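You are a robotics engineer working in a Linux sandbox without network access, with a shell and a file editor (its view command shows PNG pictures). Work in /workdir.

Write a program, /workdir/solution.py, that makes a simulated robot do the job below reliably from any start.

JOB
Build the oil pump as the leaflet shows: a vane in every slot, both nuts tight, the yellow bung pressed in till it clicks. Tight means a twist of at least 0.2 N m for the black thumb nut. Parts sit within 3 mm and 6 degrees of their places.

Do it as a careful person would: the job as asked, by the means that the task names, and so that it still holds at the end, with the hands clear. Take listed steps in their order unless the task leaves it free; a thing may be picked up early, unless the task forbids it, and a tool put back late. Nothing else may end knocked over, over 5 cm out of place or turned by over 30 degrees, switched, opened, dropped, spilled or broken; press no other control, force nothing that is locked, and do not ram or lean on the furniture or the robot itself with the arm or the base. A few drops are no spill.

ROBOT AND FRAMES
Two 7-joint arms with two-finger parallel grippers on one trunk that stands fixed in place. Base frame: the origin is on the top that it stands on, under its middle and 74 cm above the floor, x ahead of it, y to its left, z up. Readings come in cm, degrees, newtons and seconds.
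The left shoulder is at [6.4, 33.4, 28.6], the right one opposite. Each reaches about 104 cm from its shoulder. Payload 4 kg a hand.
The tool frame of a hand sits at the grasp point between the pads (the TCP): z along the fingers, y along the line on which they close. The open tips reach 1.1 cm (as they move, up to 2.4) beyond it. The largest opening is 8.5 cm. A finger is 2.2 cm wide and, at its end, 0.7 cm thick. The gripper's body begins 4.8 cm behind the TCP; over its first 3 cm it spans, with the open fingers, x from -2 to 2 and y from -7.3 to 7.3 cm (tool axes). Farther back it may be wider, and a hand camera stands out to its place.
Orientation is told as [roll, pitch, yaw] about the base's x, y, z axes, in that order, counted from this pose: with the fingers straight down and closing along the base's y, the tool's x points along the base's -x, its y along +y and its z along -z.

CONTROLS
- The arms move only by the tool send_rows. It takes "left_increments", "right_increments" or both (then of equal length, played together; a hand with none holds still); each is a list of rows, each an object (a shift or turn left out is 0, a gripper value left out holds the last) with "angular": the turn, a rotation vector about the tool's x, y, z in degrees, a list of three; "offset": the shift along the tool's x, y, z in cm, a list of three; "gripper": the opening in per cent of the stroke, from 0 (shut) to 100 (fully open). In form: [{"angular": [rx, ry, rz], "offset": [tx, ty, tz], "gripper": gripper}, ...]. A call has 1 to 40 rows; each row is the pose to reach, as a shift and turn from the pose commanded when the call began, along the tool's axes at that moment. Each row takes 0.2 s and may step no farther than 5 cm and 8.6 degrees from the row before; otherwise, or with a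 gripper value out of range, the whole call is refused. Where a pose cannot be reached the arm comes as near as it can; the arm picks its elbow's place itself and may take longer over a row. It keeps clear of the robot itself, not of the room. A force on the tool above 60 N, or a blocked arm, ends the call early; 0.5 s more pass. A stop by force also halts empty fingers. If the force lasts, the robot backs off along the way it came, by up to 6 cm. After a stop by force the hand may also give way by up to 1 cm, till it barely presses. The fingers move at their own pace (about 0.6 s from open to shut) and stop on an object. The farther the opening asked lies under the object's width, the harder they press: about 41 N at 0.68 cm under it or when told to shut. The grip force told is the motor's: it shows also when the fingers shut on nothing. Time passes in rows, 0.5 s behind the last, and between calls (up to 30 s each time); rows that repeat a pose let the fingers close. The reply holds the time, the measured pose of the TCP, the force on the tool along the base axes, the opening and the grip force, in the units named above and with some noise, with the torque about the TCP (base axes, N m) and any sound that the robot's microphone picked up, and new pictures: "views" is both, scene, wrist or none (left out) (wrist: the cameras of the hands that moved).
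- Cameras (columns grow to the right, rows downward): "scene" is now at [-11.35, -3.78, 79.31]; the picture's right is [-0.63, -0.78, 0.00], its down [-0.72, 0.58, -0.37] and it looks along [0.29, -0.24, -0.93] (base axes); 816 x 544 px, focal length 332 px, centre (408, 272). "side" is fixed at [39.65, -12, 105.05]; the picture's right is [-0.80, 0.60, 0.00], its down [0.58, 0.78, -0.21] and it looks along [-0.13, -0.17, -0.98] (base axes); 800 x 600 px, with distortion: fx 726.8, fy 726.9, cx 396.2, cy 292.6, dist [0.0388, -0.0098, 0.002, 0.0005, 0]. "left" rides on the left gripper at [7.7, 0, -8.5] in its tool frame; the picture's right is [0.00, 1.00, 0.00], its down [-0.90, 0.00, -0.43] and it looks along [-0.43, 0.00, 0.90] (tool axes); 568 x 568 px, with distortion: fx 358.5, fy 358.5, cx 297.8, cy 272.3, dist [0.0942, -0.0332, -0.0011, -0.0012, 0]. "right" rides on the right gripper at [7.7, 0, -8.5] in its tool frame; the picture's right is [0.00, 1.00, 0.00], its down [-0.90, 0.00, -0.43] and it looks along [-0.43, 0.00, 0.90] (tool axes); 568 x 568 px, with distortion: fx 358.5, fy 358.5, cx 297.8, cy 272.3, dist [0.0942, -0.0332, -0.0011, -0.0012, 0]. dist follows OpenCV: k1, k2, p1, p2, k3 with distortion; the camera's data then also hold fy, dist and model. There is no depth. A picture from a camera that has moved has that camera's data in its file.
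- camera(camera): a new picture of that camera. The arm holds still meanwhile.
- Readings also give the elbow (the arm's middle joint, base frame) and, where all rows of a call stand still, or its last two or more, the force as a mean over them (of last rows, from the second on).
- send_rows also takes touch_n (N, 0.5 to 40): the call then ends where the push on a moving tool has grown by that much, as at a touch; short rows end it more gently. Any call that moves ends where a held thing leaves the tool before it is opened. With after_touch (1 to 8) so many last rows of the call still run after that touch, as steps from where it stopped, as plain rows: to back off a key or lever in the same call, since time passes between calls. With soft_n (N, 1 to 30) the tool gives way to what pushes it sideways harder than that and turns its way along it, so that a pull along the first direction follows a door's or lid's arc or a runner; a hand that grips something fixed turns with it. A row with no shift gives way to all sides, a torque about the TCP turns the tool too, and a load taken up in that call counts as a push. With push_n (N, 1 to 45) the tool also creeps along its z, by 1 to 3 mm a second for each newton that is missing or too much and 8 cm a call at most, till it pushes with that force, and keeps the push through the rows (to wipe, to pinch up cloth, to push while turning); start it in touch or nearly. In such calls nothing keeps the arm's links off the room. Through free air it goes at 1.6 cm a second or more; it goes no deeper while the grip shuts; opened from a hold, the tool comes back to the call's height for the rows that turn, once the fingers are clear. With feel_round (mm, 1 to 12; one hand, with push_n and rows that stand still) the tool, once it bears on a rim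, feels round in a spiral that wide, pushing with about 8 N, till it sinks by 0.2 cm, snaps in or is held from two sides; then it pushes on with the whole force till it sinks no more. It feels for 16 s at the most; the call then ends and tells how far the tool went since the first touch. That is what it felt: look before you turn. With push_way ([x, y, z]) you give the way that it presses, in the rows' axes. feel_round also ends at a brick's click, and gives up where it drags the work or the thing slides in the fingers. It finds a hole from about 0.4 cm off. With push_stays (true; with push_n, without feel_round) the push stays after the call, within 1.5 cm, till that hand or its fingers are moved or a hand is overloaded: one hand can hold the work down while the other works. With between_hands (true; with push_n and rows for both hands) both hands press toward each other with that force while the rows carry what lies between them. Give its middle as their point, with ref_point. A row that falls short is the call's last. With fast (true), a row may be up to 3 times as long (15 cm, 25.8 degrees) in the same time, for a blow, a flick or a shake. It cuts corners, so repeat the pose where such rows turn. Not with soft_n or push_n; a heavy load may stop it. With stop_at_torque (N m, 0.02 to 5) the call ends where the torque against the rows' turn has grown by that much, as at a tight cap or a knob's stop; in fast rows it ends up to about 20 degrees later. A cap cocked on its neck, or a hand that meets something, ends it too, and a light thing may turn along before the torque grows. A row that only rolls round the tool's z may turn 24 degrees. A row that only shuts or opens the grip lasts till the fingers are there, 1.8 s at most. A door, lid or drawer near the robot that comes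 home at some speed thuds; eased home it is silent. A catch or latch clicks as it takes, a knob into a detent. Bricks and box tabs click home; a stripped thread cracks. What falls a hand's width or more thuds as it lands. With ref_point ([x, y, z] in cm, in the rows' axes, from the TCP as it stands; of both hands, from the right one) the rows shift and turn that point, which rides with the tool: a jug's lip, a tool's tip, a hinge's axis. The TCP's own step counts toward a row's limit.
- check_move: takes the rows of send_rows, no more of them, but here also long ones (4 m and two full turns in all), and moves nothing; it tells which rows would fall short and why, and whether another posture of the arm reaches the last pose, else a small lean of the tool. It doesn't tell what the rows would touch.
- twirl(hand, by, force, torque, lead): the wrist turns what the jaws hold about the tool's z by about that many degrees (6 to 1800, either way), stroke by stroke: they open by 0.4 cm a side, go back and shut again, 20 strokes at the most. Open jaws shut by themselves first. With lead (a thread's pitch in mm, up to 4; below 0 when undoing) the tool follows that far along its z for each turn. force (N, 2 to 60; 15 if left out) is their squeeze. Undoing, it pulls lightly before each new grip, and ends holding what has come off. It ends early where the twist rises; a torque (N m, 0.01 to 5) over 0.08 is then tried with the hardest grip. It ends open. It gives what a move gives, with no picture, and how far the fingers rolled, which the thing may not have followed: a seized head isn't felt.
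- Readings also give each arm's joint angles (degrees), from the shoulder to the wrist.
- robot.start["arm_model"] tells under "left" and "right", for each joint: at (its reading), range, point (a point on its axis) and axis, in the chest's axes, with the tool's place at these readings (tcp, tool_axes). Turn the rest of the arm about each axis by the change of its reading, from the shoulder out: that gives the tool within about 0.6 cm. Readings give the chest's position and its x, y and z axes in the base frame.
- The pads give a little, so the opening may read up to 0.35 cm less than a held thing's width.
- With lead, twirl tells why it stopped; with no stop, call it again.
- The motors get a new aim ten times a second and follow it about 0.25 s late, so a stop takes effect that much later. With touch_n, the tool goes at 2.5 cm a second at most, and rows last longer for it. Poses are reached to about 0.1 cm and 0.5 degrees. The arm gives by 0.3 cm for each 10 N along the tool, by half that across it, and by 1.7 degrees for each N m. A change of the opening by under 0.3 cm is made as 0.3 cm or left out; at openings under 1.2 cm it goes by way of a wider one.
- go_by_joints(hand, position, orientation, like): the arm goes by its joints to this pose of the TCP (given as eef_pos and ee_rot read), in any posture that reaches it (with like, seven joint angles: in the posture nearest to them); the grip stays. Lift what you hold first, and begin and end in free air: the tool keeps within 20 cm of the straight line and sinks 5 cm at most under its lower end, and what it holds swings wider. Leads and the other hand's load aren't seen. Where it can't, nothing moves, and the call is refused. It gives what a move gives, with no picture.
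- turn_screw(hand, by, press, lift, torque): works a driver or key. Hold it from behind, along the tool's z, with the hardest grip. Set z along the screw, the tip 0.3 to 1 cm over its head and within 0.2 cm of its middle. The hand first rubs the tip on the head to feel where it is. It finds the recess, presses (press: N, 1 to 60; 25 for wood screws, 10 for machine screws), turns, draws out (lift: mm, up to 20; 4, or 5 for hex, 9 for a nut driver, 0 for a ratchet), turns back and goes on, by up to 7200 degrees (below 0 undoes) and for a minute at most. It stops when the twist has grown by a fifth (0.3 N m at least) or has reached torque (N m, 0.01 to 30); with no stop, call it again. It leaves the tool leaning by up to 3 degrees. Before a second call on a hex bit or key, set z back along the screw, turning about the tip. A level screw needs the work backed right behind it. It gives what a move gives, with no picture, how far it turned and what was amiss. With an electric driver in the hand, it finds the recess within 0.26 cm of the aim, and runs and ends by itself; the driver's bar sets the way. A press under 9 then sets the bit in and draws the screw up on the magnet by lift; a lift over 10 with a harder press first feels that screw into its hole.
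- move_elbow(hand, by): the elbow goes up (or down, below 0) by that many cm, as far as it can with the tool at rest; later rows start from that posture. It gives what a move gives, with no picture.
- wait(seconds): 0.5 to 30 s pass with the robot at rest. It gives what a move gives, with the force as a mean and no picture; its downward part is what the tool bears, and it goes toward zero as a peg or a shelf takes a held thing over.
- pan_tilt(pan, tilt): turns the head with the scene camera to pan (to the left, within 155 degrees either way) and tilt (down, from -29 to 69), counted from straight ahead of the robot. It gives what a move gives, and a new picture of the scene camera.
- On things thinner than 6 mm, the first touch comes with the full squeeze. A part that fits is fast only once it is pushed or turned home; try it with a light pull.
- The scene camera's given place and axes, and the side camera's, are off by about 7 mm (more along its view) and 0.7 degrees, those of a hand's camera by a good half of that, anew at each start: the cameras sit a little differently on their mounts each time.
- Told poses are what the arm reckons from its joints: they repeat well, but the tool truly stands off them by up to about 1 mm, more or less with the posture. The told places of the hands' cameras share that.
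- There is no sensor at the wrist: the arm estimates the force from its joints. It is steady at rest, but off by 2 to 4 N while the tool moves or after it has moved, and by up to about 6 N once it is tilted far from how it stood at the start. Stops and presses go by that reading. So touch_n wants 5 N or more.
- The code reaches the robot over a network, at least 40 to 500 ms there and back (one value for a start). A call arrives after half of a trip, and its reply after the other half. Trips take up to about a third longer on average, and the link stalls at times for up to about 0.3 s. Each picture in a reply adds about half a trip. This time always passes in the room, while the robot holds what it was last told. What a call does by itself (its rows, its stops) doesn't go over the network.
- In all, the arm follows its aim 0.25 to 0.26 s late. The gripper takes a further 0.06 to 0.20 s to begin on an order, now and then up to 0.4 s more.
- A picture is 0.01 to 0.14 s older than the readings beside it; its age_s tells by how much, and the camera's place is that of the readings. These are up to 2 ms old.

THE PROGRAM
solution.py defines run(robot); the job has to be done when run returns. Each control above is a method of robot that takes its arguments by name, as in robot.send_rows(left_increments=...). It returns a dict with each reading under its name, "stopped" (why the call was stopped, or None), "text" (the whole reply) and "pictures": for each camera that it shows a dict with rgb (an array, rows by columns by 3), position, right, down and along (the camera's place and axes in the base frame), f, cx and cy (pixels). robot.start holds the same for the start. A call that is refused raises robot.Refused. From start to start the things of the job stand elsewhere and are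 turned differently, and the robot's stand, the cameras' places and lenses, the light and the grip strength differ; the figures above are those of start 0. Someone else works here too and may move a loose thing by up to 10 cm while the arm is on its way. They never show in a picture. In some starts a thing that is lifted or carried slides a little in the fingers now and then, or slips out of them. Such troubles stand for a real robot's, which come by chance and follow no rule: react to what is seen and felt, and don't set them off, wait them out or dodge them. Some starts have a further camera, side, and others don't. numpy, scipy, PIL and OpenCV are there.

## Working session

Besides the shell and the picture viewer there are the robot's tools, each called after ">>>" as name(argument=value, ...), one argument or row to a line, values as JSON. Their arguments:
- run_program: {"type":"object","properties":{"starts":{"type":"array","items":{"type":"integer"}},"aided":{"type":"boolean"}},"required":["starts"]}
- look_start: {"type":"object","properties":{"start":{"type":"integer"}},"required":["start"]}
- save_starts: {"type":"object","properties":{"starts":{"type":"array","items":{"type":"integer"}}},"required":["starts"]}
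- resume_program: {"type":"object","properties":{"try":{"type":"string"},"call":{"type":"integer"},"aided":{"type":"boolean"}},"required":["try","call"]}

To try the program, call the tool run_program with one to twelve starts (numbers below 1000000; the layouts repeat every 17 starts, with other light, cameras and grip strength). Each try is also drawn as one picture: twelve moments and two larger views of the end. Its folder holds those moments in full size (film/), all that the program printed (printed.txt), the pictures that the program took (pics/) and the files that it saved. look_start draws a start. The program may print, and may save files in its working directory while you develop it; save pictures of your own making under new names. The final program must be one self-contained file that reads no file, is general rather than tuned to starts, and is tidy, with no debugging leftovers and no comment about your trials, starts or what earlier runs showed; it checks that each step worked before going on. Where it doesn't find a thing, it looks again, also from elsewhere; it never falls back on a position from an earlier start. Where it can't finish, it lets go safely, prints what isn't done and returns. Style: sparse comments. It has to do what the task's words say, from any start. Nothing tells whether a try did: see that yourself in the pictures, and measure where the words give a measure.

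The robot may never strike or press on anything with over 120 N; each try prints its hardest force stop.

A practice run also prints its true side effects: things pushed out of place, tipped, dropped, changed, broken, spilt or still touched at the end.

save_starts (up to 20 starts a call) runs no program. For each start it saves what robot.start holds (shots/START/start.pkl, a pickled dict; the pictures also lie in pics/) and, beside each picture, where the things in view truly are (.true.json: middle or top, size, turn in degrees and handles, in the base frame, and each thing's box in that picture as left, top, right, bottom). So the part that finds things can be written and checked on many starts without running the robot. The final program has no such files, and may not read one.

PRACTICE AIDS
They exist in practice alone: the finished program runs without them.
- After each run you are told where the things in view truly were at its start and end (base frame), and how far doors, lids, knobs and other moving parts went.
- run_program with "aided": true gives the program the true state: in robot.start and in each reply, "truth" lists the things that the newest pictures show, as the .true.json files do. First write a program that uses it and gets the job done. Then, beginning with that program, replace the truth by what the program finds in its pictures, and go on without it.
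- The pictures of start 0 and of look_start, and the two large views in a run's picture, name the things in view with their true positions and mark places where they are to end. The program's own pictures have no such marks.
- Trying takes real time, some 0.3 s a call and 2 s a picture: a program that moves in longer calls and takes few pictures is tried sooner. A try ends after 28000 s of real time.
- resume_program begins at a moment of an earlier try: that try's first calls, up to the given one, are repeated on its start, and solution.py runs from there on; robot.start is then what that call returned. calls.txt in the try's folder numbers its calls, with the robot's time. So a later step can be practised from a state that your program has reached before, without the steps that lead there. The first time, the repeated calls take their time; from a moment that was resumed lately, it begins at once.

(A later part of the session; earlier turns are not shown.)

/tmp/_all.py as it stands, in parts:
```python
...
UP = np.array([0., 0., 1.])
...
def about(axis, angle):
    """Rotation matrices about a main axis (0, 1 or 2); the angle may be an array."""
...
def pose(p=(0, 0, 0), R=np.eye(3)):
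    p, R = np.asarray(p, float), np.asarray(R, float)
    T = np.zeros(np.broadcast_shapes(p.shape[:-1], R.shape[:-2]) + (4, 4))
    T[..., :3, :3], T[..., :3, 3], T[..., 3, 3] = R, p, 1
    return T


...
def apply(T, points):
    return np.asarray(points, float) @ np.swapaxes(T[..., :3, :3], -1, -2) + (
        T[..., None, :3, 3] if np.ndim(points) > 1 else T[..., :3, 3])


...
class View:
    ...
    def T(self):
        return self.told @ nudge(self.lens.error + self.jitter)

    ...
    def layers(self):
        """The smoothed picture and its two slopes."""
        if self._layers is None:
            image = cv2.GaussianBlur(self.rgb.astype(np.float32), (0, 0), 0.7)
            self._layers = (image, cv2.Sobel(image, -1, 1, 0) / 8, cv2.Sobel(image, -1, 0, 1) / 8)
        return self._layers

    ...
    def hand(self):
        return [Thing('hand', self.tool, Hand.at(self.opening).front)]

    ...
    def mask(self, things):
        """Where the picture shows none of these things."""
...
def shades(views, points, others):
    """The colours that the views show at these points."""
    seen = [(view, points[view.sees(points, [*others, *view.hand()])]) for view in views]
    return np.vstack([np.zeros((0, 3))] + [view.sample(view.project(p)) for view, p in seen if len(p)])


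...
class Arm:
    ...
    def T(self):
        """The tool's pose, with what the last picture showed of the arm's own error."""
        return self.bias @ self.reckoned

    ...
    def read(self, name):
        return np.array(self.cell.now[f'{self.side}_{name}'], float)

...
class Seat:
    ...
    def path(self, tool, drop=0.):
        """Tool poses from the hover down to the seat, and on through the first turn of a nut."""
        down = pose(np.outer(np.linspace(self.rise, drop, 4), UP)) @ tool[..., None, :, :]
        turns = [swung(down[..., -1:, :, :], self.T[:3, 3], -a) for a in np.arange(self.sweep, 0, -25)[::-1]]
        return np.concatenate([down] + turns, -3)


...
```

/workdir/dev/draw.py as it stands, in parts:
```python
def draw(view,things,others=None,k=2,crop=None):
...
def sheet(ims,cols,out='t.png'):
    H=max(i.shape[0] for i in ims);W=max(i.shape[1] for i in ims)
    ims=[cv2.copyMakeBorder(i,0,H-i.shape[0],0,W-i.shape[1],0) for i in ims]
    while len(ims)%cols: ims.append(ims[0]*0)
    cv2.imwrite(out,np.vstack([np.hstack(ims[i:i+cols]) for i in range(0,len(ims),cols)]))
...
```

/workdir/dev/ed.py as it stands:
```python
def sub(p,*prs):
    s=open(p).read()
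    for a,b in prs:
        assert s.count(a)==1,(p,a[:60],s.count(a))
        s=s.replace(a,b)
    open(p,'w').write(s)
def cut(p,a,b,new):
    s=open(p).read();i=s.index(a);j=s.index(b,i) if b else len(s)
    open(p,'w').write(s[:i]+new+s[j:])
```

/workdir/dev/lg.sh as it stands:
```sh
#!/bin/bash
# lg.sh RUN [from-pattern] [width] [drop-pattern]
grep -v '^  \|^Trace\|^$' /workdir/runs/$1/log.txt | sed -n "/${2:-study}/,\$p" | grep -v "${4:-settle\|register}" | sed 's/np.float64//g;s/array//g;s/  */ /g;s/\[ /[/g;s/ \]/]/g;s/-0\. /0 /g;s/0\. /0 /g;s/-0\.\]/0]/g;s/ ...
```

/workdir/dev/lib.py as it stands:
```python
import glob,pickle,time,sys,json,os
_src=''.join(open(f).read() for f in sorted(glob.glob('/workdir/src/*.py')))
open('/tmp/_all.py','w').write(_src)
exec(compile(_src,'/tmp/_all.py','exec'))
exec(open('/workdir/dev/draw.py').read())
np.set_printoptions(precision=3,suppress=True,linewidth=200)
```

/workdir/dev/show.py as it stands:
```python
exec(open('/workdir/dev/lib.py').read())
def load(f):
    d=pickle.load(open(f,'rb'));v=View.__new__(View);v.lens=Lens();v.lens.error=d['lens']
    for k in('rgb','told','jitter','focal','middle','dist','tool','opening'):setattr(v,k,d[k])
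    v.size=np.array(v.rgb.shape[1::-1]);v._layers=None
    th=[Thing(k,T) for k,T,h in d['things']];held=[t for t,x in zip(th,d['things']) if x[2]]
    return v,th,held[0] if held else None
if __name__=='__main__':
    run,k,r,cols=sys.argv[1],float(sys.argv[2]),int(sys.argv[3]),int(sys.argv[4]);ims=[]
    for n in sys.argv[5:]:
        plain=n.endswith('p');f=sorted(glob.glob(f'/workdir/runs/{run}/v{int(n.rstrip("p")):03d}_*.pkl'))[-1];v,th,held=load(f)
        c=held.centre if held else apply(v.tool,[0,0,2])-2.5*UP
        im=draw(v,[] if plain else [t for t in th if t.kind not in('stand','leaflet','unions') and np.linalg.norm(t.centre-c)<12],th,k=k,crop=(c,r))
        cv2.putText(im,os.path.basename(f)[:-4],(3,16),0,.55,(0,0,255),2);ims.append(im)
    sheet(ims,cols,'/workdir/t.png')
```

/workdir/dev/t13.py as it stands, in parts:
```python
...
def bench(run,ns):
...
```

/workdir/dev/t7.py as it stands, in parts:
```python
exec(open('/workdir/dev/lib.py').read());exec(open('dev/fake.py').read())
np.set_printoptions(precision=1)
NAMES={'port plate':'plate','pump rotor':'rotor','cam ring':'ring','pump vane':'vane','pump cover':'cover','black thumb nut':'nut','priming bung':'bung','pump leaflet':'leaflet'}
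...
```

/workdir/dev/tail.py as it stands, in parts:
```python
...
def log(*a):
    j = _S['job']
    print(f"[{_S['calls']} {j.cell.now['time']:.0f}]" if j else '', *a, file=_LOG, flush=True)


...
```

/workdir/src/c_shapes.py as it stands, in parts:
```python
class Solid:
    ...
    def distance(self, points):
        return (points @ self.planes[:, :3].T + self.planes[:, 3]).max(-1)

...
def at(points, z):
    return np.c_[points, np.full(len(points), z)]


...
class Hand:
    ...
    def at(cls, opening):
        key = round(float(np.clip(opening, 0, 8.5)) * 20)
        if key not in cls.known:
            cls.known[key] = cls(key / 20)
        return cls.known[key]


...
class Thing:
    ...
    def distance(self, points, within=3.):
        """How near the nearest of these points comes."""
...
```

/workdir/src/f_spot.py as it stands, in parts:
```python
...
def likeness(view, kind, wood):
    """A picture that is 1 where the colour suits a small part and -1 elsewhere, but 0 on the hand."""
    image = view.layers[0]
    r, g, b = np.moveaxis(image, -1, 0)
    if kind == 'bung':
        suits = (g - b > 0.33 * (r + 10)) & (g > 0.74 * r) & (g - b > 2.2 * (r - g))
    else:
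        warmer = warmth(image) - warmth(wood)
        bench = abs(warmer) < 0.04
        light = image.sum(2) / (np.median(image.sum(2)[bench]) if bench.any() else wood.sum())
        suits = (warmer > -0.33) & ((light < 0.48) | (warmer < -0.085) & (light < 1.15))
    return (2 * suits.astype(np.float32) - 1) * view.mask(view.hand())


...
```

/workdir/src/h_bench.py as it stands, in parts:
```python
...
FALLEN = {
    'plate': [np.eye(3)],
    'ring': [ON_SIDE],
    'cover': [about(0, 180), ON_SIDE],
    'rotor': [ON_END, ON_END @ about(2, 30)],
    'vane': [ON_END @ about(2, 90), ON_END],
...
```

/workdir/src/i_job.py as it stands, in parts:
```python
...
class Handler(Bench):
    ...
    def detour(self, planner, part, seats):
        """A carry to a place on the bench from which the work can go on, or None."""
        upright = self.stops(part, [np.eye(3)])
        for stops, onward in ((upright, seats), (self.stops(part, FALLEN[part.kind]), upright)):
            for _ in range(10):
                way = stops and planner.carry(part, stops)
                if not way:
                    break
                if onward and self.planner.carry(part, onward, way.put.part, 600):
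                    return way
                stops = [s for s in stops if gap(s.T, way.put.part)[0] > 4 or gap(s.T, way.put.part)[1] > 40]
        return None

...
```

>>> run_program(
  starts=[0,16,1,6,3,7],
  aided=true,
)

```text
start 0: the program ran to its end; ended at 2504 s after 1114 calls; force stops 0; side effects: none; picture: runs/024_start0/film.png
truly, at the start (base frame, cm): port plate middle [20.0, -62.5, 2.2], turned 90.0 degrees; port plate middle [11.0, -62.5, 2.2], turned 90.0 degrees; pump rotor middle [9.7, -47.2, 1.2], turned -123.0 degrees; cam ring middle [27.0, -44.1, 1.2], turned -123.0 degrees; pump vane middle [18.5, -15.2, 1.8], turned -180.0 degrees; pump vane middle [18.5, -11.0, 1.8], turned -180.0 degrees; pump vane middle [18.5, -6.8, 1.8], turned -180.0 degrees; pump vane middle [11.0, -15.2, 1.8], turned -180.0 degrees; pump vane middle [11.0, -11.0, 1.8], turned -180.0 degrees; pump vane middle [11.0, -6.8, 1.8], turned -180.0 degrees; pump cover middle [27.4, -23.8, 0.9], turned -55.0 degrees; black thumb nut middle [15.6, -23.2, 0.8], turned -143.0 degrees; black thumb nut middle [30.3, -34.8, 0.8], turned -137.0 degrees; priming bung middle [-4.9, -6.4, 1.0], turned -148.0 degrees
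truly, at the end (base frame, cm): port plate middle [16.5, -36.0, 6.1], turned 90.0 degrees; port plate middle [16.5, -36.0, 3.1], turned 90.0 degrees; pump rotor middle [16.5, -36.0, 4.6], turned -89.0 degrees; cam ring middle [16.5, -36.0, 4.6], turned -90.0 degrees; pump vane middle [17.8, -36.8, 4.6], turned 150.0 degrees; pump vane middle [16.5, -34.5, 4.6], turned -90.0 degrees; pump vane middle [16.5, -37.5, 4.6], turned 89.0 degrees; pump vane middle [17.8, -35.2, 4.6], turned -150.0 degrees; pump vane middle [15.2, -35.3, 4.6], turned 149.0 degrees; pump vane middle [15.2, -36.8, 4.6], turned -149.0 degrees; pump cover middle [16.5, -36.0, 7.2], turned -90.0 degrees; black thumb nut middle [16.5, -40.0, 8.3], turned 13.0 degrees; black thumb nut middle [16.5, -32.0, 8.3], turned 53.0 degrees; priming bung middle [-3.8, -8.5, 1.0], turned -87.0 degrees; spares box right side middle [30.9, 33.3, 0.2], turned to 0.0 degrees (shut 90.0, open 0.0); spares box right front ear middle [30.9, 23.2, 0.2], turned to -0.0 degrees (shut 90.0, open 0.0)
truly, parts that move: spares box right side turns from 90 (shut) to 0 (open) degrees: 0 at the start, 0 to 0 on the way, 0 at the end; spares box right front ear turns from 90 (shut) to 0 (open) degrees: -0 at the start, -0 to -0 on the way, -0 at the end; spares box inner wall turns from 90 (shut) to 0 (open) degrees: 0 at the start, 0 to 0 on the way, 0 at the end; spares box wall top turns from 90 (shut) to 0 (open) degrees: -0 at the start, -0 to -0 on the way, -0 at the end; spares box left front ear turns from 90 (shut) to 0 (open) degrees: -0 at the start, -0 to -0 on the way, -0 at the end; spares box right back ear turns from 90 (shut) to 0 (open) degrees: 0 at the start, 0 to 0 on the way, 0 at the end; spares box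 right lid wing turns from 90 (shut) to 0 (open) degrees: 0 at the start, 0 to 0 on the way, 0 at the end; spares box lid flap turns from 90 (shut) to 0 (open) degrees: 0 at the start, 0 to 0 on the way, 0 at the end
Not done: bung (no bung is to be seen).

start 16: the program ran to its end; ended at 2192 s after 890 calls; force stops 0; side effects: none; picture: runs/024_start16/film.png
truly, at the start (base frame, cm): port plate middle [20.0, -62.5, 2.2], turned 90.0 degrees; port plate middle [11.0, -62.5, 2.2], turned 90.0 degrees; pump rotor middle [25.7, -27.9, 1.2], turned -8.0 degrees; cam ring middle [22.7, -48.0, 1.2], turned -62.0 degrees; pump vane middle [18.5, -15.2, 1.8], turned -180.0 degrees; pump vane middle [18.5, -11.0, 1.8], turned -180.0 degrees; pump vane middle [18.5, -6.8, 1.8], turned -180.0 degrees; pump vane middle [11.0, -15.2, 1.8], turned -180.0 degrees; pump vane middle [11.0, -11.0, 1.8], turned -180.0 degrees; pump vane middle [11.0, -6.8, 1.8], turned -180.0 degrees; pump cover middle [5.3, -16.6, 0.9], turned 98.0 degrees; black thumb nut middle [10.0, -25.6, 0.8], turned 63.0 degrees; black thumb nut middle [24.1, -4.1, 0.8], turned -158.0 degrees; priming bung middle [27.4, -14.0, 1.0], turned -64.0 degrees
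truly, at the end (base frame, cm): port plate middle [16.5, -36.0, 3.1], turned 90.0 degrees; port plate middle [16.5, -36.0, 6.1], turned 90.0 degrees; pump rotor middle [16.5, -36.0, 4.6], turned -30.0 degrees; cam ring middle [16.5, -36.0, 4.6], turned -90.0 degrees; pump vane middle [17.8, -36.8, 4.6], turned 150.0 degrees; pump vane middle [15.2, -36.8, 4.6], turned -150.0 degrees; pump vane middle [17.8, -35.3, 4.6], turned -150.0 degrees; pump vane middle [15.2, -35.2, 4.6], turned 150.0 degrees; pump vane middle [16.5, -37.5, 4.6], turned 90.0 degrees; pump vane middle [16.5, -34.4, 4.6], turned 90.0 degrees; pump cover middle [16.5, -36.0, 7.2], turned -90.0 degrees; black thumb nut middle [16.5, -32.0, 8.3], turned -112.0 degrees; black thumb nut middle [16.5, -40.0, 8.3], turned -108.0 degrees; priming bung middle [29.0, -18.4, 1.0], turned 164.0 degrees; spares box right side middle [30.9, 33.3, 0.2], turned to 0.0 degrees (shut 90.0, open 0.0); spares box right front ear middle [30.9, 23.2, 0.2], turned to -0.0 degrees (shut 90.0, open 0.0)
truly, parts that move: spares box right side turns from 90 (shut) to 0 (open) degrees: 0 at the start, 0 to 0 on the way, 0 at the end; spares box right front ear turns from 90 (shut) to 0 (open) degrees: -0 at the start, -0 to -0 on the way, -0 at the end; spares box inner wall turns from 90 (shut) to 0 (open) degrees: 0 at the start, 0 to 0 on the way, 0 at the end; spares box wall top turns from 90 (shut) to 0 (open) degrees: -0 at the start, -0 to -0 on the way, -0 at the end
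Not done: bung (no bung is to be seen).

start 1: the program ran to its end; ended at 1746 s after 732 calls; force stops 0; side effects: none; picture: runs/024_start1/film.png
truly, at the start (base frame, cm): port plate middle [20.0, -72.5, 2.2], turned 90.0 degrees; port plate middle [11.0, -72.5, 2.2], turned 90.0 degrees; pump rotor middle [31.6, -69.3, 1.2], turned 157.0 degrees; cam ring middle [25.7, -58.5, 1.2], turned -54.0 degrees; pump vane middle [18.5, -25.2, 1.8], turned -180.0 degrees; pump vane middle [18.5, -21.0, 1.8], turned -180.0 degrees; pump vane middle [18.5, -16.8, 1.8], turned -180.0 degrees; pump vane middle [11.0, -25.2, 1.8], turned -180.0 degrees; pump vane middle [11.0, -21.0, 1.8], turned -180.0 degrees; pump vane middle [11.0, -16.8, 1.8], turned -180.0 degrees; pump cover middle [8.6, -45.1, 0.9], turned -57.0 degrees; black thumb nut middle [22.5, -31.6, 0.8], turned -63.0 degrees; black thumb nut middle [36.7, -51.2, 0.8], turned 13.0 degrees; priming bung middle [35.6, -38.4, 1.0], turned -159.0 degrees; pump leaflet middle [-11.8, -43.6, 13.3], turned 94.0 degrees
truly, at the end (base frame, cm): port plate middle [16.5, -46.0, 6.1], turned -91.0 degrees; port plate middle [16.5, -46.0, 3.1], turned 90.0 degrees; pump rotor middle [16.5, -46.0, 4.6], turned -30.0 degrees; cam ring middle [16.5, -46.0, 4.6], turned -90.0 degrees; pump vane middle [16.5, -47.5, 4.6], turned 90.0 degrees; pump vane middle [16.5, -44.4, 4.6], turned 90.0 degrees; pump vane middle [17.8, -46.8, 4.6], turned 150.0 degrees; pump vane middle [15.2, -46.8, 4.6], turned -150.0 degrees; pump vane middle [17.9, -45.2, 4.6], turned -150.0 degrees; pump vane middle [15.2, -45.2, 4.6], turned 150.0 degrees; pump cover middle [16.5, -46.0, 7.2], turned 89.0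 degrees; black thumb nut middle [16.5, -42.0, 8.3], turned -174.0 degrees; black thumb nut middle [16.5, -50.0, 8.3], turned 100.0 degrees; priming bung middle [16.5, -46.0, 8.2], turned 25.0 degrees; spares box right back ear middle [30.9, 33.2, 0.2], turned to 0.0 degrees (shut 90.0, open 0.0); spares box right side middle [30.9, 23.3, 0.2], turned to 0.0 degrees (shut 90.0, open 0.0)
truly, parts that move: spares box right back ear turns from 90 (shut) to 0 (open) degrees: 0 at the start, 0 to 0 on the way, 0 at the end; spares box right side turns from 90 (shut) to 0 (open) degrees: 0 at the start, 0 to 0 on the way, 0 at the end; spares box inner wall turns from 90 (shut) to 0 (open) degrees: 0 at the start, 0 to 0 on the way, 0 at the end; spares box wall top turns from 90 (shut) to 0 (open) degrees: -0 at the start, -0 to -0 on the way, -0 at the end; spares box left front ear turns from 90 (shut) to 0 (open) degrees: -0 at the start, -0 to -0 on the way, -0 at the end; spares box right front ear turns from 90 (shut) to 0 (open) degrees: -0 at the start, -0 to -0 on the way, -0 at the end

start 6: the program ran to its end; ended at 2142 s after 688 calls; force stops 0; side effects: none; picture: runs/024_start6/film.png
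truly, at the start (base frame, cm): port plate middle [15.0, 77.5, 2.2], turned -90.0 degrees; port plate middle [24.0, 77.5, 2.2], turned -90.0 degrees; pump rotor middle [1.8, 68.9, 1.2], turned -143.0 degrees; cam ring middle [27.7, 54.2, 1.2], turned 167.0 degrees; pump vane middle [16.5, 30.2, 1.8], turned 0.0 degrees; pump vane middle [16.5, 26.0, 1.8], turned 0.0 degrees; pump vane middle [16.5, 21.8, 1.8], turned 0.0 degrees; pump vane middle [24.0, 30.2, 1.8], turned 0.0 degrees; pump vane middle [24.0, 26.0, 1.8], turned 0.0 degrees; pump vane middle [24.0, 21.8, 1.8], turned 0.0 degrees; pump cover middle [9.1, 43.1, 0.9], turned 4.0 degrees; black thumb nut middle [5.7, 53.7, 0.8], turned 25.0 degrees; black thumb nut middle [23.3, 38.8, 0.8], turned 92.0 degrees; priming bung middle [32.9, 21.1, 1.0], turned 144.0 degrees; pen pot middle [52.0, 13.0, 4.9], turned -90.0 degrees; spares box left front ear middle [23.9, -8.2, 0.2], turned to -0.0 degrees (shut 90.0, open 0.0)
truly, at the end (base frame, cm): port plate middle [18.5, 51.0, 6.1], turned 90.0 degrees; port plate middle [18.5, 51.0, 3.1], turned 90.0 degrees; pump rotor middle [18.5, 51.0, 4.6], turned -91.0 degrees; cam ring middle [18.5, 51.0, 4.6], turned 90.0 degrees; pump vane middle [17.2, 51.8, 4.6], turned 148.0 degrees; pump vane middle [19.9, 51.7, 4.6], turned 30.0 degrees; pump vane middle [19.8, 50.2, 4.6], turned -30.0 degrees; pump vane middle [18.5, 52.6, 4.6], turned 90.0 degrees; pump vane middle [17.2, 50.2, 4.6], turned 30.0 degrees; pump vane middle [18.5, 49.4, 4.6], turned 90.0 degrees; pump cover middle [18.5, 51.0, 7.2], turned 90.0 degrees; black thumb nut middle [18.5, 47.0, 8.3], turned -133.0 degrees; black thumb nut middle [18.5, 55.0, 8.3], turned 29.0 degrees; priming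 bung middle [33.5, 19.5, 1.0], turned 165.0 degrees; box leaflet middle [44.9, -25.0, 13.3], turned -90.0 degrees; pump leaflet middle [49.1, 48.3, 13.3], turned -87.0 degrees
truly, parts that move: spares box left front ear turns from 90 (shut) to 0 (open) degrees: -0 at the start, -0 to -0 on the way, -0 at the end; spares box left back ear turns from 90 (shut) to 0 (open) degrees: 0 at the start, 0 to 0 on the way, 0 at the end; spares box inner wall turns from 90 (shut) to 0 (open) degrees: 0 at the start, 0 to 0 on the way, 0 at the end; spares box wall top turns from 90 (shut) to 0 (open) degrees: -0 at the start, -0 to -0 on the way, -0 at the end; spares box left lid wing turns from 90 (shut) to 0 (open) degrees: 0 at the start, 0 to 0 on the way, 0 at the end; spares box left side turns from 90 (shut) to 0 (open) degrees: 0 at the start, 0 to 0 on the way, 0 at the end; spares box front wall turns from 90 (shut) to 0 (open) degrees: -0 at the start, -0 to -0 on the way, -0 at the end; spares box right front ear turns from 90 (shut) to 0 (open) degrees: -0 at the start, -0 to -0 on the way, -0 at the end
Not done: bung (no way to grip the bung).

start 3: the program ran to its end; ended at 1839 s after 691 calls; force stops 0; side effects: none; picture: runs/024_start3/film.png
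truly, at the start (base frame, cm): port plate middle [15.0, 77.5, 2.2], turned -90.0 degrees; port plate middle [24.0, 77.5, 2.2], turned -90.0 degrees; pump rotor middle [6.9, 44.1, 1.2], turned 118.0 degrees; cam ring middle [3.8, 69.3, 1.2], turned 104.0 degrees; pump vane middle [16.5, 30.2, 1.8], turned 0.0 degrees; pump vane middle [16.5, 26.0, 1.8], turned 0.0 degrees; pump vane middle [16.5, 21.8, 1.8], turned 0.0 degrees; pump vane middle [24.0, 30.2, 1.8], turned 0.0 degrees; pump vane middle [24.0, 26.0, 1.8], turned 0.0 degrees; pump vane middle [24.0, 21.8, 1.8], turned 0.0 degrees; pump cover middle [19.7, 13.3, 0.9], turned 77.0 degrees; black thumb nut middle [16.7, 63.5, 0.8], turned -114.0 degrees; black thumb nut middle [33.3, 29.9, 0.8], turned 135.0 degrees; priming bung middle [13.4, 27.1, 1.0], turned -116.0 degrees; pen pot middle [52.0, 13.0, 4.9], turned -90.0 degrees; pump leaflet middle [40.7, 60.6, 13.3], turned -96.0 degrees
truly, at the end (base frame, cm): port plate middle [18.6, 51.0, 6.1], turned 90.0 degrees; port plate middle [18.5, 51.0, 3.1], turned 90.0 degrees; pump rotor middle [18.5, 51.0, 4.6], turned 150.0 degrees; cam ring middle [18.6, 51.0, 4.6], turned 90.0 degrees; pump vane middle [17.2, 51.8, 4.6], turned 149.0 degrees; pump vane middle [18.5, 52.6, 4.6], turned 90.0 degrees; pump vane middle [19.8, 50.3, 4.6], turned -30.0 degrees; pump vane middle [17.2, 50.3, 4.6], turned 30.0 degrees; pump vane middle [19.9, 51.8, 4.6], turned -150.0 degrees; pump vane middle [18.6, 49.4, 4.6], turned 90.0 degrees; pump cover middle [18.5, 51.0, 7.2], turned -90.0 degrees; black thumb nut middle [18.5, 47.0, 8.3], turned -168.0 degrees; black thumb nut middle [18.5, 55.0, 8.3], turned 25.0 degrees; priming bung middle [18.5, 51.0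, 8.2], turned -16.0 degrees; box leaflet middle [45.7, -25.5, 13.3], turned -92.0 degrees; pump leaflet middle [40.7, 60.6, 13.3], turned -96.0 degrees
truly, parts that move: spares box left side turns from 90 (shut) to 0 (open) degrees: 0 at the start, 0 to 0 on the way, 0 at the end; spares box inner wall turns from 90 (shut) to 0 (open) degrees: 0 at the start, 0 to 0 on the way, 0 at the end; spares box wall top turns from 90 (shut) to 0 (open) degrees: -0 at the start, -0 to -0 on the way, -0 at the end; spares box left front ear turns from 90 (shut) to 0 (open) degrees: -0 at the start, -0 to -0 on the way, -0 at the end

start 7: the program ran to its end; ended at 1980 s after 770 calls; force stops 0; side effects: none; picture: runs/024_start7/film.png
truly, at the start (base frame, cm): port plate middle [20.0, -72.5, 2.2], turned 90.0 degrees; port plate middle [11.0, -72.5, 2.2], turned 90.0 degrees; pump rotor middle [8.4, -51.4, 1.2], turned 148.0 degrees; cam ring middle [28.2, -46.7, 1.2], turned -39.0 degrees; pump vane middle [18.5, -25.2, 1.8], turned -180.0 degrees; pump vane middle [18.5, -21.0, 1.8], turned -180.0 degrees; pump vane middle [18.5, -16.8, 1.8], turned -180.0 degrees; pump vane middle [11.0, -25.2, 1.8], turned -180.0 degrees; pump vane middle [11.0, -21.0, 1.8], turned -180.0 degrees; pump vane middle [11.0, -16.8, 1.8], turned -180.0 degrees; pump cover middle [18.3, -60.9, 0.9], turned -117.0 degrees; black thumb nut middle [36.5, -58.8, 0.8], turned 137.0 degrees; black thumb nut middle [22.9, -34.5, 0.8], turned 128.0 degrees; priming bung middle [24.4, -15.7, 1.0], turned -71.0 degrees; spares box right front ear middle [30.9, 13.2, 0.2], turned to -0.0 degrees (shut 90.0, open 0.0)
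truly, at the end (base frame, cm): port plate middle [16.5, -46.0, 6.1], turned -90.0 degrees; port plate middle [16.5, -46.0, 3.1], turned 90.0 degrees; pump rotor middle [16.5, -46.0, 4.6], turned 150.0 degrees; cam ring middle [16.5, -45.9, 4.6], turned -90.0 degrees; pump vane middle [16.5, -47.6, 4.6], turned 90.0 degrees; pump vane middle [16.5, -44.5, 4.6], turned 90.0 degrees; pump vane middle [17.9, -46.8, 4.6], turned 150.0 degrees; pump vane middle [15.2, -45.2, 4.6], turned -30.0 degrees; pump vane middle [15.2, -46.8, 4.6], turned 31.0 degrees; pump vane middle [17.8, -45.3, 4.6], turned -150.0 degrees; pump cover middle [16.5, -46.0, 7.2], turned -90.0 degrees; black thumb nut middle [16.5, -42.0, 8.3], turned 131.0 degrees; black thumb nut middle [16.5, -50.0, 8.3], turned -32.0 degrees; priming bung middle [16.5, -46.0, 8.2], turned 67.0 degrees; spares box right back ear middle [30.9, 33.2, 0.2], turned to 0.0 degrees (shut 90.0, open 0.0); spares box right side middle [30.9, 23.3, 0.2], turned to 0.0 degrees (shut 90.0, open 0.0)
truly, parts that move: spares box right front ear turns from 90 (shut) to 0 (open) degrees: -0 at the start, -0 to -0 on the way, -0 at the end; spares box right back ear turns from 90 (shut) to 0 (open) degrees: 0 at the start, 0 to 0 on the way, 0 at the end; spares box right side turns from 90 (shut) to 0 (open) degrees: 0 at the start, 0 to 0 on the way, 0 at the end; spares box inner wall turns from 90 (shut) to 0 (open) degrees: 0 at the start, 0 to 0 on the way, 0 at the end; spares box wall top turns from 90 (shut) to 0 (open) degrees: -0 at the start, -0 to -0 on the way, -0 at the end; spares box left front ear turns from 90 (shut) to 0 (open) degrees: -0 at the start, -0 to -0 on the way, -0 at the end
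```

```bash
cd /workdir; for s in 0 16 6; do echo "--- $s"; dev/lg.sh 024_start$s 'checkpoint.*bung' 210 | head -26; done
```

```text
--- 0
814 == checkpoint 814 bung
814 plan NONE bung [-4.78 -6.3 1.03] 0
818 confirm 174 bung True .83 [-.07 -.19 .01 .01 0 0]
836 seek pot []
846 held bung 2.0 40.7 [-.01 0 -.03 0 .09 .]
848 CHAOS bung [-1.08 -10.52 8.31]
848 !! relay Lost the bung chaos
848 ** recover the bung chaos
856 !! travel Blocked no free way for the arm
863 suspects [181, 182, 183] [-1. -11.] [(([-3.7, -8.5, 1.]), 90, (0.68))] cpu 1 [([-3.8, -8.5, 1.0], 90)]
864 !! close_view Trouble no place to look from
865 !! travel Blocked no free way for the arm
878 suspects [184, 185, 186, 187, 188, 189] [17. -36.] [(([-3.8, -8.5, 1.]), 90, (0.59)), (([-3.9, -8.4, 1.]), 0, (0.49)), (([-4.2, -8.5, 1.]), 180, (0.37))] cpu 2 [([-3.8, -8.5, 1.0], 90)]
879 !! close_view Trouble no place to look from
889 suspects [190, 191, 192] [12. -11.] [] cpu 0 [([-3.8, -8.5, 1.0], 90)]
898 suspects [193, 194, 195] [5. 1.] [(([-3.8, -8.4, 1.]), 90, (0.59))] cpu 1 [([-3.8, -8.5, 1.0], 90)]
899 !! close_view Trouble no place to look from
900 !! travel Blocked no free way for the arm
903 !! travel Blocked no free way for the arm
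905 !! travel Blocked no free way for the arm
905 !! travel Blocked no free way for the arm
907 suspects [196, 197, 198] [-8. 1.] [] cpu 0 [([-3.8, -8.5, 1.0], 90)]
908 !! travel Blocked no free way for the arm
908 !! travel Blocked no free way for the arm
908 !! travel Blocked no free way for the arm
908 !! travel Blocked no free way for the arm
--- 16
655 == checkpoint 655 bung
655 plan bung STOP cost 2.3 lean -0 drop .00 open 3.40 cpu 5
659 confirm 131 bung True .66 [0.04 -.06 .02 -.01 .01 -.66]
664 held bung 1.96 38.4 [0.02 0 .03 0 -.11 .]
666 CHAOS bung [24.87 -16.59 7.76]
666 !! add Lost the bung chaos
666 ** recover the bung chaos
673 suspects [132, 133, 134] [25. -17.] [(([29.3, -18.5, 1.5]), 138, (0.29))] cpu 1 [([29.0, -18.4, 1.0], 180)]
680 suspects [135, 136, 137] [29. -19.] [] cpu 0 [([29.0, -18.4, 1.0], 180)]
694 suspects [138, 139, 140, 141, 142, 143] [17. -36.] [(([28.8, -18. , 1.1]), 0, (0.49))] cpu 2 [([29.0, -18.4, 1.0], 180)]
702 suspects [144, 145, 146] [38. -17.] [] cpu 0 [([29.0, -18.4, 1.0], 180)]
709 suspects [147, 148, 149] [31. -5.] [] cpu 0 [([29.0, -18.4, 1.0], 180)]
716 suspects [150, 151, 152] [18. -5.] [] cpu 0 [([29.0, -18.4, 1.0], 180)]
725 suspects [153, 154, 155] [12. -17.] [] cpu 0 [([29.0, -18.4, 1.0], 180)]
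734 suspects [156, 157, 158] [18. -28.] [(([29. , -18.4, 1.2]), 179, (0.43))] cpu 1 [([29.0, -18.4, 1.0], 180)]
742 suspects [159, 160, 161] [31. -28.] [] cpu 1 [([29.0, -18.4, 1.0], 180)]
742 !! search Missing no bung is to be seen
742 ** recover no bung is to be seen
742 == checkpoint 742 bung
749 suspects [162, 163, 164] [25. -17.] [(([29.2, -17.9, 1.1]), 90, (0.28))] cpu 1 [([29.0, -18.4, 1.0], 180)]
756 suspects [165, 166, 167] [29. -18.] [] cpu 0 [([29.0, -18.4, 1.0], 180)]
770 suspects [168, 169, 170, 171, 172, 173] [17. -36.] [(([28.8, -18. , 1.1]), 0, (0.47))] cpu 2 [([29.0, -18.4, 1.0], 180)]
778 suspects [174, 175, 176] [38. -17.] [] cpu 0 [([29.0, -18.4, 1.0], 180)]
785 suspects [177, 178, 179] [31. -5.] [] cpu 0 [([29.0, -18.4, 1.0], 180)]
792 suspects [180, 181, 182] [18. -5.] [(([29.4, -18.7, 1.4]), 141, (0.38))] cpu 1 [([29.0, -18.4, 1.0], 180)]
801 suspects [183, 184, 185] [12. -17.] [] cpu 0 [([29.0, -18.4, 1.0], 180)]
--- 6
565 == checkpoint 565 bung
565 plan bung final cost 3.1 lean 10 drop .00 open 3.40 cpu 0
569 confirm 107 bung True .85 [-.16 -.09 0 0 0 .]
574 held bung 1.95 32.4 [0.04 0 -.03 0 .3 .]
576 CHAOS bung [34.26 21.35 5.71]
576 !! add Lost the bung chaos
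576 ** recover the bung chaos
585 suspects [108, 109, 110] [34. 21.] [(([33.5, 19.4, 1.]), 180, (0.58))] cpu 1 [([33.5, 19.5, 1.0], 180)]
594 suspects [111, 112, 113] [33. 19.] [(([33.4, 19.4, 1.]), 180, (0.6))] cpu 1 [([33.5, 19.5, 1.0], 180)]
594 found bung [33.45 19.39 .96] 180 .6 TRUE [0.05 .11 .04] tilt 180 vs 180 yaw 18
594 == checkpoint 594 bung
594 plan NONE bung [33.45 19.39 .96] 180
596 confirm 114 bung True .57 [-.01 .02 0 0 -.01 0]
612 seek pot []
615 relay False
615 drag False
615 !! add Trouble no way to grip the bung
615 ** recover no way to grip the bung
615 == checkpoint 615 bung
615 plan NONE bung [33.44 19.4 .96] 180
618 confirm 121 bung True .59 [0 -.02 0 0 0 .]
621 relay False
621 drag False
621 !! add Trouble no way to grip the bung
621 ** recover no way to grip the bung
621 == checkpoint 621 bung
```

```bash
cd /workdir && cat dev/t13.py | head -50; cat > dev/x.py <<'EOF'
exec(open('/workdir/dev/show.py').read().split("if __name__")[0])
ims=[]
for run,ns,c in (('024_start16',(132,133,135,136,137),(29,-18.4,1)),('024_start6',(108,111,112,113,114),(33.5,19.5,1))):
  for n in ns:
    v,th,held=load(sorted(glob.glob(f'/workdir/runs/{run}/v{n:03d}_*.pkl'))[0])
    b=Thing('bung',pose(np.array(c)+UP,about(0,180)))
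    ims.append(draw(v,[b] if n%2 else [],th,k=3.,crop=(np.array(c,float),50)))
sheet(ims,5,'/workdir/t.png')
EOF
python3 dev/x.py
```

```text
# offline search test: t13.py [-p] run_start:n-m ...   (truth from the last snapshot)
exec(open('/workdir/dev/t12.py').read().split("\nif __name__")[0])
def bench(run,ns):
    L=[load(sorted(glob.glob(f'{run}/v{n:03d}_*.pkl'))[-1]) for n in ns];views=[l[0] for l in L];th=L[-1][1]
    j=Job.__new__(Job);j.cell=type('C',(),{})();j.cell.things=th;j.cell.all=lambda k:[t for t in th if t.kind==k]
    j.posts=posts();j.body=j.cell.all('body')[0];j.cell.level=j.body.T[2,3];j.ghosts=[]
    j.fitted=[t for t in th if t.kind in ORDER and np.linalg.norm((t.T-j.body.T)[:2,3])<4.5 and t.T[2,3]>2.5]
    import pickle as pk
    st=sorted(glob.glob(run+'/state*.pkl'))[0]
    class U(pk.Unpickler):
        def persistent_load(s,p): return globals().get(p[1]) if p[0]=='class' else SHAPES.get(p[1]) if p[0]=='shape' else None
    if run not in WOOD: WOOD[run]=U(open(st,'rb')).load()[0].wood
    j.wood=WOOD[run]
    tr=[]
    for n in ns:
        t=pickle.load(open(sorted(glob.glob(f'{run}/v{n:03d}_*.pkl'))[-1],'rb')).get('truth') or []
        for x in (t['things'] if isinstance(t,dict) else t):
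            if not any(np.allclose(x['centre'],y['centre']) for y in tr): tr.append(x)
    return j,views,tr
WOOD={}
def cases(run):
    out=[];kind=None
    for l in open(run+'/log.txt'):
        m=re.search(r'recover the (\w+)|search Missing no (\w+)|checkpoint \d+ (\w+)',l)
        if m: kind=m.group(1) or m.group(2) or m.group(3)
        m=re.search(r'suspects \[([\d, ]+)\] \[ *([-\d.]+) +([-\d.]+) *\]',l)
        if m: out.append((kind,[int(x) for x in m.group(1).split(',')],np.array([float(m.group(2)),float(m.group(3)),0])))
    return out
if __name__=='__main__':
  ims=[];args=sys.argv[1:];pic='-p' in args;kinds=[a for a in args if a in ORDER];only=[int(a) for a in args if a.isdigit()];part=[a for a in args if '/' in a]
  for run in [r for a in args if '_' in a for r in sorted(glob.glob(f'/workdir/runs/{a.replace("_","_start")}'))]:
    for i,(kind,ns,c) in enumerate(cases(run)):
        if kinds and kind not in kinds or only and ns[0] not in only or part and i%int(part[0][2:])!=int(part[0][0]): continue
        j,views,tr=bench(run,ns);tr=[x for x in tr if kind in x['name'] and all(np.linalg.norm(x['centre']-t.centre)>.7 for t in j.cell.all(kind))]
        reach=36 if len(ns)>3 else 13 if np.linalg.norm(views[0].T[:3,3]-c)>22 else 3
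        alltr=tr;tr=[x for x in tr if np.abs(np.array(x['centre'])-c)[:2].max()<reach]
        if reach==3 and tr: c=np.array(tr[0]['centre'])
        t0=time.time();r=j.suspects(views,kind,c,reach,len(ns)>3)
        hit=lambda t:min([np.linalg.norm(t.centre-x['centre']) for x in alltr]+[9])
        print(run[-11:].replace('start',''),ns[0],kind,f'r{reach} {time.time()-t0:.0f}s',' '.join(f"{'HIT' if hit(t)<.8 else 'ghost'+str(t.centre.round(1))}{t.score:.2f}"+(str(np.round(t.dbg,2)) if hasattr(t,'dbg') else '')+(f'/{hit(t):.2f}/t{tilt_of(t.T):.0f}' if hit(t)<.8 else '') for t in r[:4]),
              *[f"MISS{x['centre']}t{x['tilt']}" for x in tr if all(np.linalg.norm(t.centre-x['centre'])>.8 for t in r)],flush=True)
        for v in views[:3] if pic and tr else ():
            uv=v.project(np.array(tr[0]['centre']));h=(3.5 if kind in SMALL else 9)*v.focal[0]/np.linalg.norm(tr[0]['centre']-v.T[:3,3]);k=100/h;M=np.array([[k,0,100-k*uv[0]],[0,k,100-k*uv[1]]])
            ims.append(cv2.warpAffine(v.rgb[...,::-1],M,(200,200),flags=cv2.INTER_CUBIC));cv2.putText(ims[-1],str(ns[0]),(3,14),0,.5,(0,0,255),2)
            if kind in SMALL: ims.append(cv2.warpAffine(cv2.cvtColor((127+127*np.minimum(likeness(v,kind,j.wood),v.mask([t for t in j.others() if t.kind in('nut','vane')]))).astype(np.uint8),8),M,(200,200)))
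  if ims: sheet(ims[:36],6,'/workdir/t.png')
```

View /workdir/t.png

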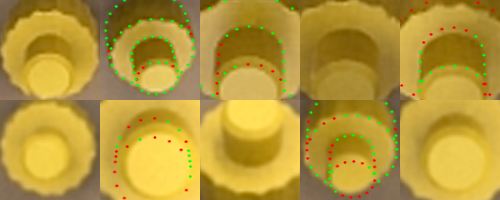

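```bash
cd /workdir && python3 dev/t13.py -p 024_16 bung 132 135 156 163 180 && grep -n "def tinted" -A22 src/f_find.py && grep -n "def warmth" -A6 src/*.py
```

```text
024_16 132 bung r13 1s HIT0.28/0.53/t134
024_16 135 bung r3 0s  MISS[29.0, -18.4, 1.0]t180
024_16 156 bung r13 1s HIT0.43/0.16/t180
024_16 180 bung r13 0s HIT0.35/0.73/t133
5:def tinted(kind, rgb):
6-    """Whether a colour suits a kind of thing."""
7-    if rgb is None:
8-        return False
9-    r, g, b = rgb
10-    red = (r - b) / (max(rgb) + 10)
11-    if kind in ('body', 'cover'):
12-        return red < -0.06
13-    if kind == 'bung':
14-        return red > 0.3 and g > 0.72 * r and g - b > 2 * (r - g)
15-    if kind in ('plate', 'rack', 'block'):
16-        return red > 0.1 and r > 110
17-    if kind in ('nut', 'vane'):
18-        return abs(red) < 0.27 and max(rgb) < 150
19-    return kind == 'pot' or abs(red) < 0.24
20-
21-
22-def warmth(colours):
23-    return (colours[..., 0] - colours[..., 2]) / (colours.sum(-1) + 15)
24-
25-
26-def brassiness(colours):
27-    r, g, b = colours.T
src/f_find.py:22:def warmth(colours):
src/f_find.py-23-    return (colours[..., 0] - colours[..., 2]) / (colours.sum(-1) + 15)
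src/f_find.py-24-
src/f_find.py-25-
src/f_find.py-26-def brassiness(colours):
src/f_find.py-27-    r, g, b = colours.T
src/f_find.py-28-    return ((2 * g - r - b) / (r + 20)).sum() / (len(r) + 1)
```

View /workdir/t.png

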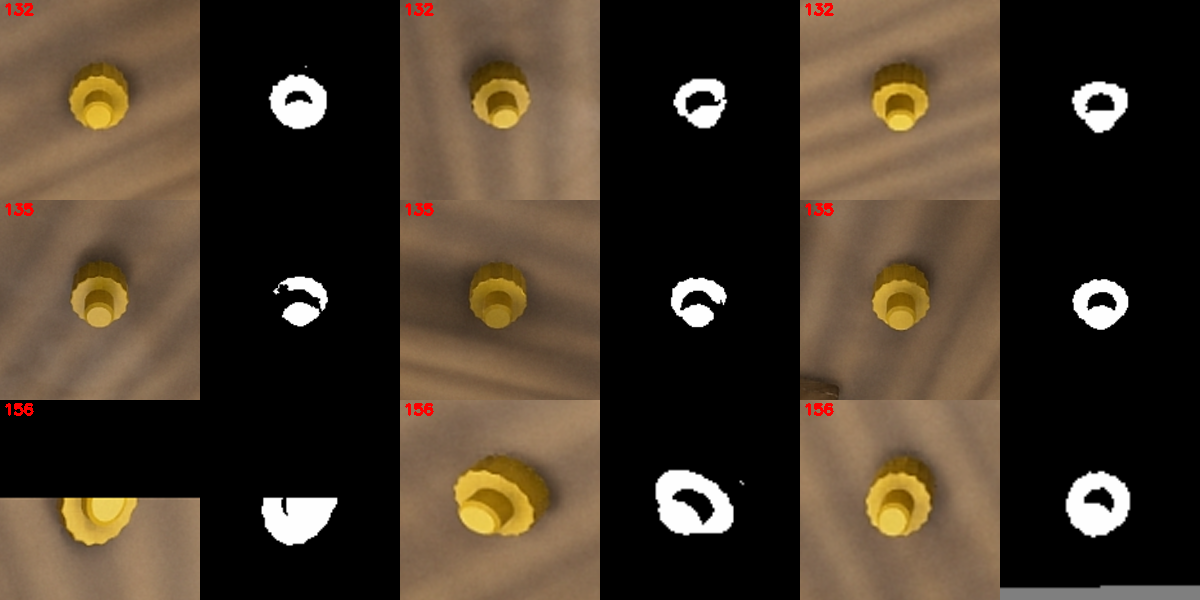

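```bash
cd /workdir && cat > dev/x.py <<'EOF'
exec(open('/workdir/dev/t13.py').read().split("\nif __name__")[0])
def feats(c,wood):
    c=np.log((c+8.)/(wood+8.));return np.c_[c[:,0]-c[:,1],c[:,1]-c[:,2]]
for run in sorted(glob.glob('/workdir/runs/024_*')+glob.glob('/workdir/runs/020_*')):
    fs=sorted(glob.glob(run+'/v*_confirm.pkl'));out={}
    j,_,_=bench(run,[int(os.path.basename(fs[0])[1:4])])
    for f in fs[:3]+fs[3::4]+fs[-6:]:
        v,th,held=load(f);im=v.layers[0]
        for t in th:
            if t.kind not in('bung','plate','rack') or np.linalg.norm(t.centre-v.T[:3,3])>24 or t.T[2,3]>2.5: continue
            if t.kind=='bung' and np.linalg.norm(t.centre-apply(v.tool,[0,0,5]))>5: continue
            m=cv2.erode(((1-v.mask([t]))*v.mask([x for x in th if x is not t and x.kind not in('stand','board')])*v.mask(v.hand())>.5).astype(np.uint8),np.ones((5,5) if t.kind=='bung' else (11,11)))>0
            if m.sum()>100: out.setdefault(t.kind,[]).append(feats(im[m],j.wood))
        P=at(apply(v.tool,[0,0,4])[:2]+np.random.default_rng(0).uniform(-6,6,(300,2)),0);P=P[[min(t.distance(p[None]) for t in th)>.5 for p in P]]
        c=shades([v],P,th)
        if len(c): out.setdefault('wood',[]).append(feats(c,j.wood))
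    print(run[-11:],j.wood.round(),*[f"{k} a{np.percentile(np.vstack(x)[:,0],(3,50,97)).round(2)} b{np.percentile(np.vstack(x)[:,1],(3,50,97)).round(2)}" for k,x in sorted(out.items())],flush=True)
EOF
sed -i 's/np.set_printoptions(precision=1)/np.set_printoptions(precision=2)/' dev/t7.py; timeout 560 python3 dev/x.py 2>&1 | sed 's/  */ /g;s/\[ /[/g;s/ \]/]/g;s/0\././g'
```

```text
020_start19 [137. 113. 83.] plate a[-.12 .15 .2] b[-.18 .28 .31] rack a[-.02 . .05] b[.03 .08 .13] wood a[-.04 -.01 .02] b[-.1 -.04 .02]
020_start21 [184. 149. 113.] plate a[-.09 .13 .19] b[-.13 .28 .32] rack a[-.12 . .05] b[.05 .09 .15] wood a[-.03 -. .02] b[-.07 -.02 .03]
020_start25 [157. 13. 104.] plate a[-.17 .14 .18] b[-.19 .27 .3] wood a[-.13 -.01 .01] b[-.2 -.04 -.]
020_start26 [13. 111. 91.] bung a[-.01 . .05] b[.15 .85 .88] plate a[-.1 .15 .24] b[-.16 .3 .38] rack a[-.01 .01 .07] b[.06 .1 .2] wood a[-.03 -. .03] b[-.06 -.01 .12]
020_start29 [151. 127. 98.] plate a[-.12 .1 .22] b[-.17 .24 .32] rack a[-. .02 .06] b[.04 .09 .14] wood a[-.09 .01 .03] b[-.16 -.02 .04]
020_start31 [158. 13. 102.] plate a[-.17 .12 .2] b[-.14 .27 .34] rack a[-.03 .02 .07] b[.06 .11 .17] wood a[-.02 .01 .04] b[-.05 . .07]
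/024_start0 [119. 10. 77.] plate a[-.1 .13 .19] b[-.16 .28 .33] rack a[-.01 .01 .08] b[.06 .11 .2] wood a[-.03 -. .03] b[-.07 -.01 .06]
/024_start1 [162. 131. 92.] bung a[-.01 .01 .06] b[.15 .93 1.13] plate a[-.11 .15 .22] b[-.14 .29 .34] rack a[-.1 .02 .1] b[.06 .1 .2] wood a[-.13 . .03] b[-.2 -.02 .04]
024_start16 [124. 98. 75.] bung a[-. .02 .1] b[.08 1.06 1.75] plate a[-.12 .13 .16] b[-.15 .31 .35] rack a[-.03 -. .07] b[.08 .12 .22] wood a[-.07 -.02 .02] b[-.08 . .06]
/024_start3 [133. 108. 81.] bung a[-.07 -.03 .01] b[.13 .46 .55] plate a[-.09 .14 .29] b[-.16 .29 .46] rack a[-.04 . .11] b[.04 .09 .22] wood a[-.04 . .04] b[-.07 -.02 .04]
/024_start6 [122. 98. 74.] bung a[-.03 .01 .09] b[.08 .76 1.3] plate a[-.1 .14 .25] b[-.13 .32 .45] rack a[-.02 .01 .09] b[.08 .13 .26] wood a[-.03 -.01 .02] b[-.03 .01 .07]
/024_start7 [138. 117. 91.] bung a[.01 .02 .05] b[.16 .96 1.07] plate a[-.11 .13 .19] b[-.16 .28 .32] rack a[-. .02 .07] b[.08 .12 .19] wood a[-.14 . .04] b[-.19 -.01 .06]
```

```bash
cd /workdir && python3 - <<'EOF'
exec(open('dev/ed.py').read())
sub('src/f_spot.py',("""    r, g, b = np.moveaxis(image, -1, 0)
    if kind == 'bung':
        suits = (g - b > 0.33 * (r + 10)) & (g > 0.74 * r) & (g - b > 2.2 * (r - g))
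""","""    if kind == 'bung':
        r, g, b = np.moveaxis(np.log((image + 8.) / (wood + 8.)), -1, 0)
        suits = g - b > 0.24 + 1.5 * np.maximum(r - g, 0)
"""))
sub('src/f_find.py',("g > 0.72 * r and g - b > 2 * (r - g)","g > 0.68 * r and g - b > 1.8 * (r - g)"))
sub('src/i_job.py',("""        for stops, onward in ((upright, seats), (self.stops(part, FALLEN[part.kind]), upright)):
            for _ in range(10):
""","""        fallen = [(self.stops(part, [R]), upright) for R in FALLEN[part.kind]]
        for stops, onward in [(upright, seats), *fallen]:
            for _ in range(8):
"""))
EOF
dev/mk.sh; python3 dev/t13.py 024_16 024_6 024_0 024_1 024_3 024_7 bung | head -50; for k in bung cover; do timeout 250 python3 dev/t11.py D $k 10 0 6 > /tmp/$k.txt & done; wait; cat /tmp/bung.txt /tmp/cover.txt
```

```text
2440 solution.py
024_16 132 bung r13 1s HIT0.64/0.15/t180
024_16 135 bung r3 1s HIT0.58/0.14/t180
024_16 138 bung r36 1s HIT0.48/0.45/t0
024_16 144 bung r13 1s HIT0.64/0.15/t180
024_16 147 bung r13 1s HIT0.64/0.14/t180
024_16 150 bung r13 1s HIT0.61/0.14/t180
024_16 153 bung r13 0s 
024_16 156 bung r13 1s HIT0.60/0.15/t180
024_16 159 bung r13 1s HIT0.62/0.15/t179
024_16 162 bung r13 1s HIT0.64/0.18/t179
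024_16 165 bung r3 1s HIT0.58/0.15/t179
024_16 168 bung r36 1s HIT0.48/0.45/t0
024_16 174 bung r13 1s HIT0.64/0.15/t180
024_16 177 bung r13 1s HIT0.64/0.13/t180
024_16 180 bung r13 1s HIT0.62/0.16/t179
024_16 183 bung r13 0s 
024_16 186 bung r13 1s HIT0.60/0.14/t180
024_16 189 bung r13 1s HIT0.60/0.16/t179
024_16 192 bung r13 1s HIT0.64/0.15/t180
024_16 195 bung r3 1s HIT0.59/0.15/t179
024_16 198 bung r36 1s HIT0.49/0.44/t0
024_16 204 bung r13 1s HIT0.65/0.15/t180
024_16 207 bung r13 1s HIT0.65/0.14/t179
024_16 210 bung r13 1s HIT0.61/0.14/t180
024_16 213 bung r13 0s 
024_16 216 bung r13 1s HIT0.58/0.17/t179
024_16 219 bung r13 1s HIT0.61/0.16/t180
/024_6 108 bung r13 1s HIT0.62/0.14/t180
/024_6 111 bung r3 1s HIT0.58/0.10/t179
/024_0 181 bung r13 1s HIT0.66/0.07/t90
/024_0 184 bung r36 1s HIT0.59/0.03/t90 HIT0.49/0.14/t0 HIT0.38/0.41/t180
/024_0 190 bung r13 0s 
/024_0 193 bung r13 1s HIT0.58/0.11/t90
/024_0 196 bung r13 0s  MISS[-3.8, -8.5, 1.0]t90
/024_0 199 bung r13 1s HIT0.61/0.10/t90
/024_0 202 bung r13 1s HIT0.62/0.12/t90
/024_0 205 bung r13 1s HIT0.65/0.08/t90
/024_0 208 bung r36 1s HIT0.60/0.07/t90 HIT0.40/0.10/t0
/024_0 214 bung r13 0s 
/024_0 217 bung r13 1s HIT0.58/0.08/t90
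/024_0 220 bung r13 0s  MISS[-3.8, -8.5, 1.0]t90
/024_0 223 bung r13 1s HIT0.59/0.07/t90
/024_0 226 bung r13 1s HIT0.61/0.13/t90
/024_0 229 bung r13 1s HIT0.66/0.08/t90
/024_0 232 bung r36 1s HIT0.62/0.07/t90 HIT0.44/0.10/t0 HIT0.40/0.56/t180
/024_0 238 bung r13 0s 
/024_0 241 bung r13 1s HIT0.57/0.13/t90
/024_0 244 bung r13 0s  MISS[-3.8, -8.5, 1.0]t90
/024_0 247 bung r13 1s HIT0.57/0.07/t90
/024_0 250 bung r13 1s HIT0.62/0.12/t90
0 [  0.2  -10.86] tilt 180 h 2.0 leaflet 2.2 foot 23 drag[2.17 1.25] NONE 20s
0 [ 22.82 -39.94] tilt 180 h 2.0 unions 0.3 foot 18 drag[ 4.35 -1.16] NONE 20s
0 [  6.5  -23.66] tilt 180 h 2.0 posts 3.0 foot 10 drag[0.  2.5]+drag[-0.65  2.41]+drag[-0.65  2.41]+drag[-0.65  2.41]+drag[0.  2.5] NONE 101s
6 [26.57 39.57] tilt 180 h 2.0 posts 3.0 foot 22 drag[2.5 0. ] NONE 38s
0 [ 27.02 -26.67] tilt 180 h 1.7 posts 3.0 foot 22 drag[2.41 0.65] NONE 64s
0 [ 28.09 -24.59] tilt 180 h 1.7 posts 3.0 foot 24  NONE 32s
0 [ 31.33 -28.22] tilt 180 h 1.7 nut 2.5 foot 26 drag[1.77 1.77] NONE 63s
```

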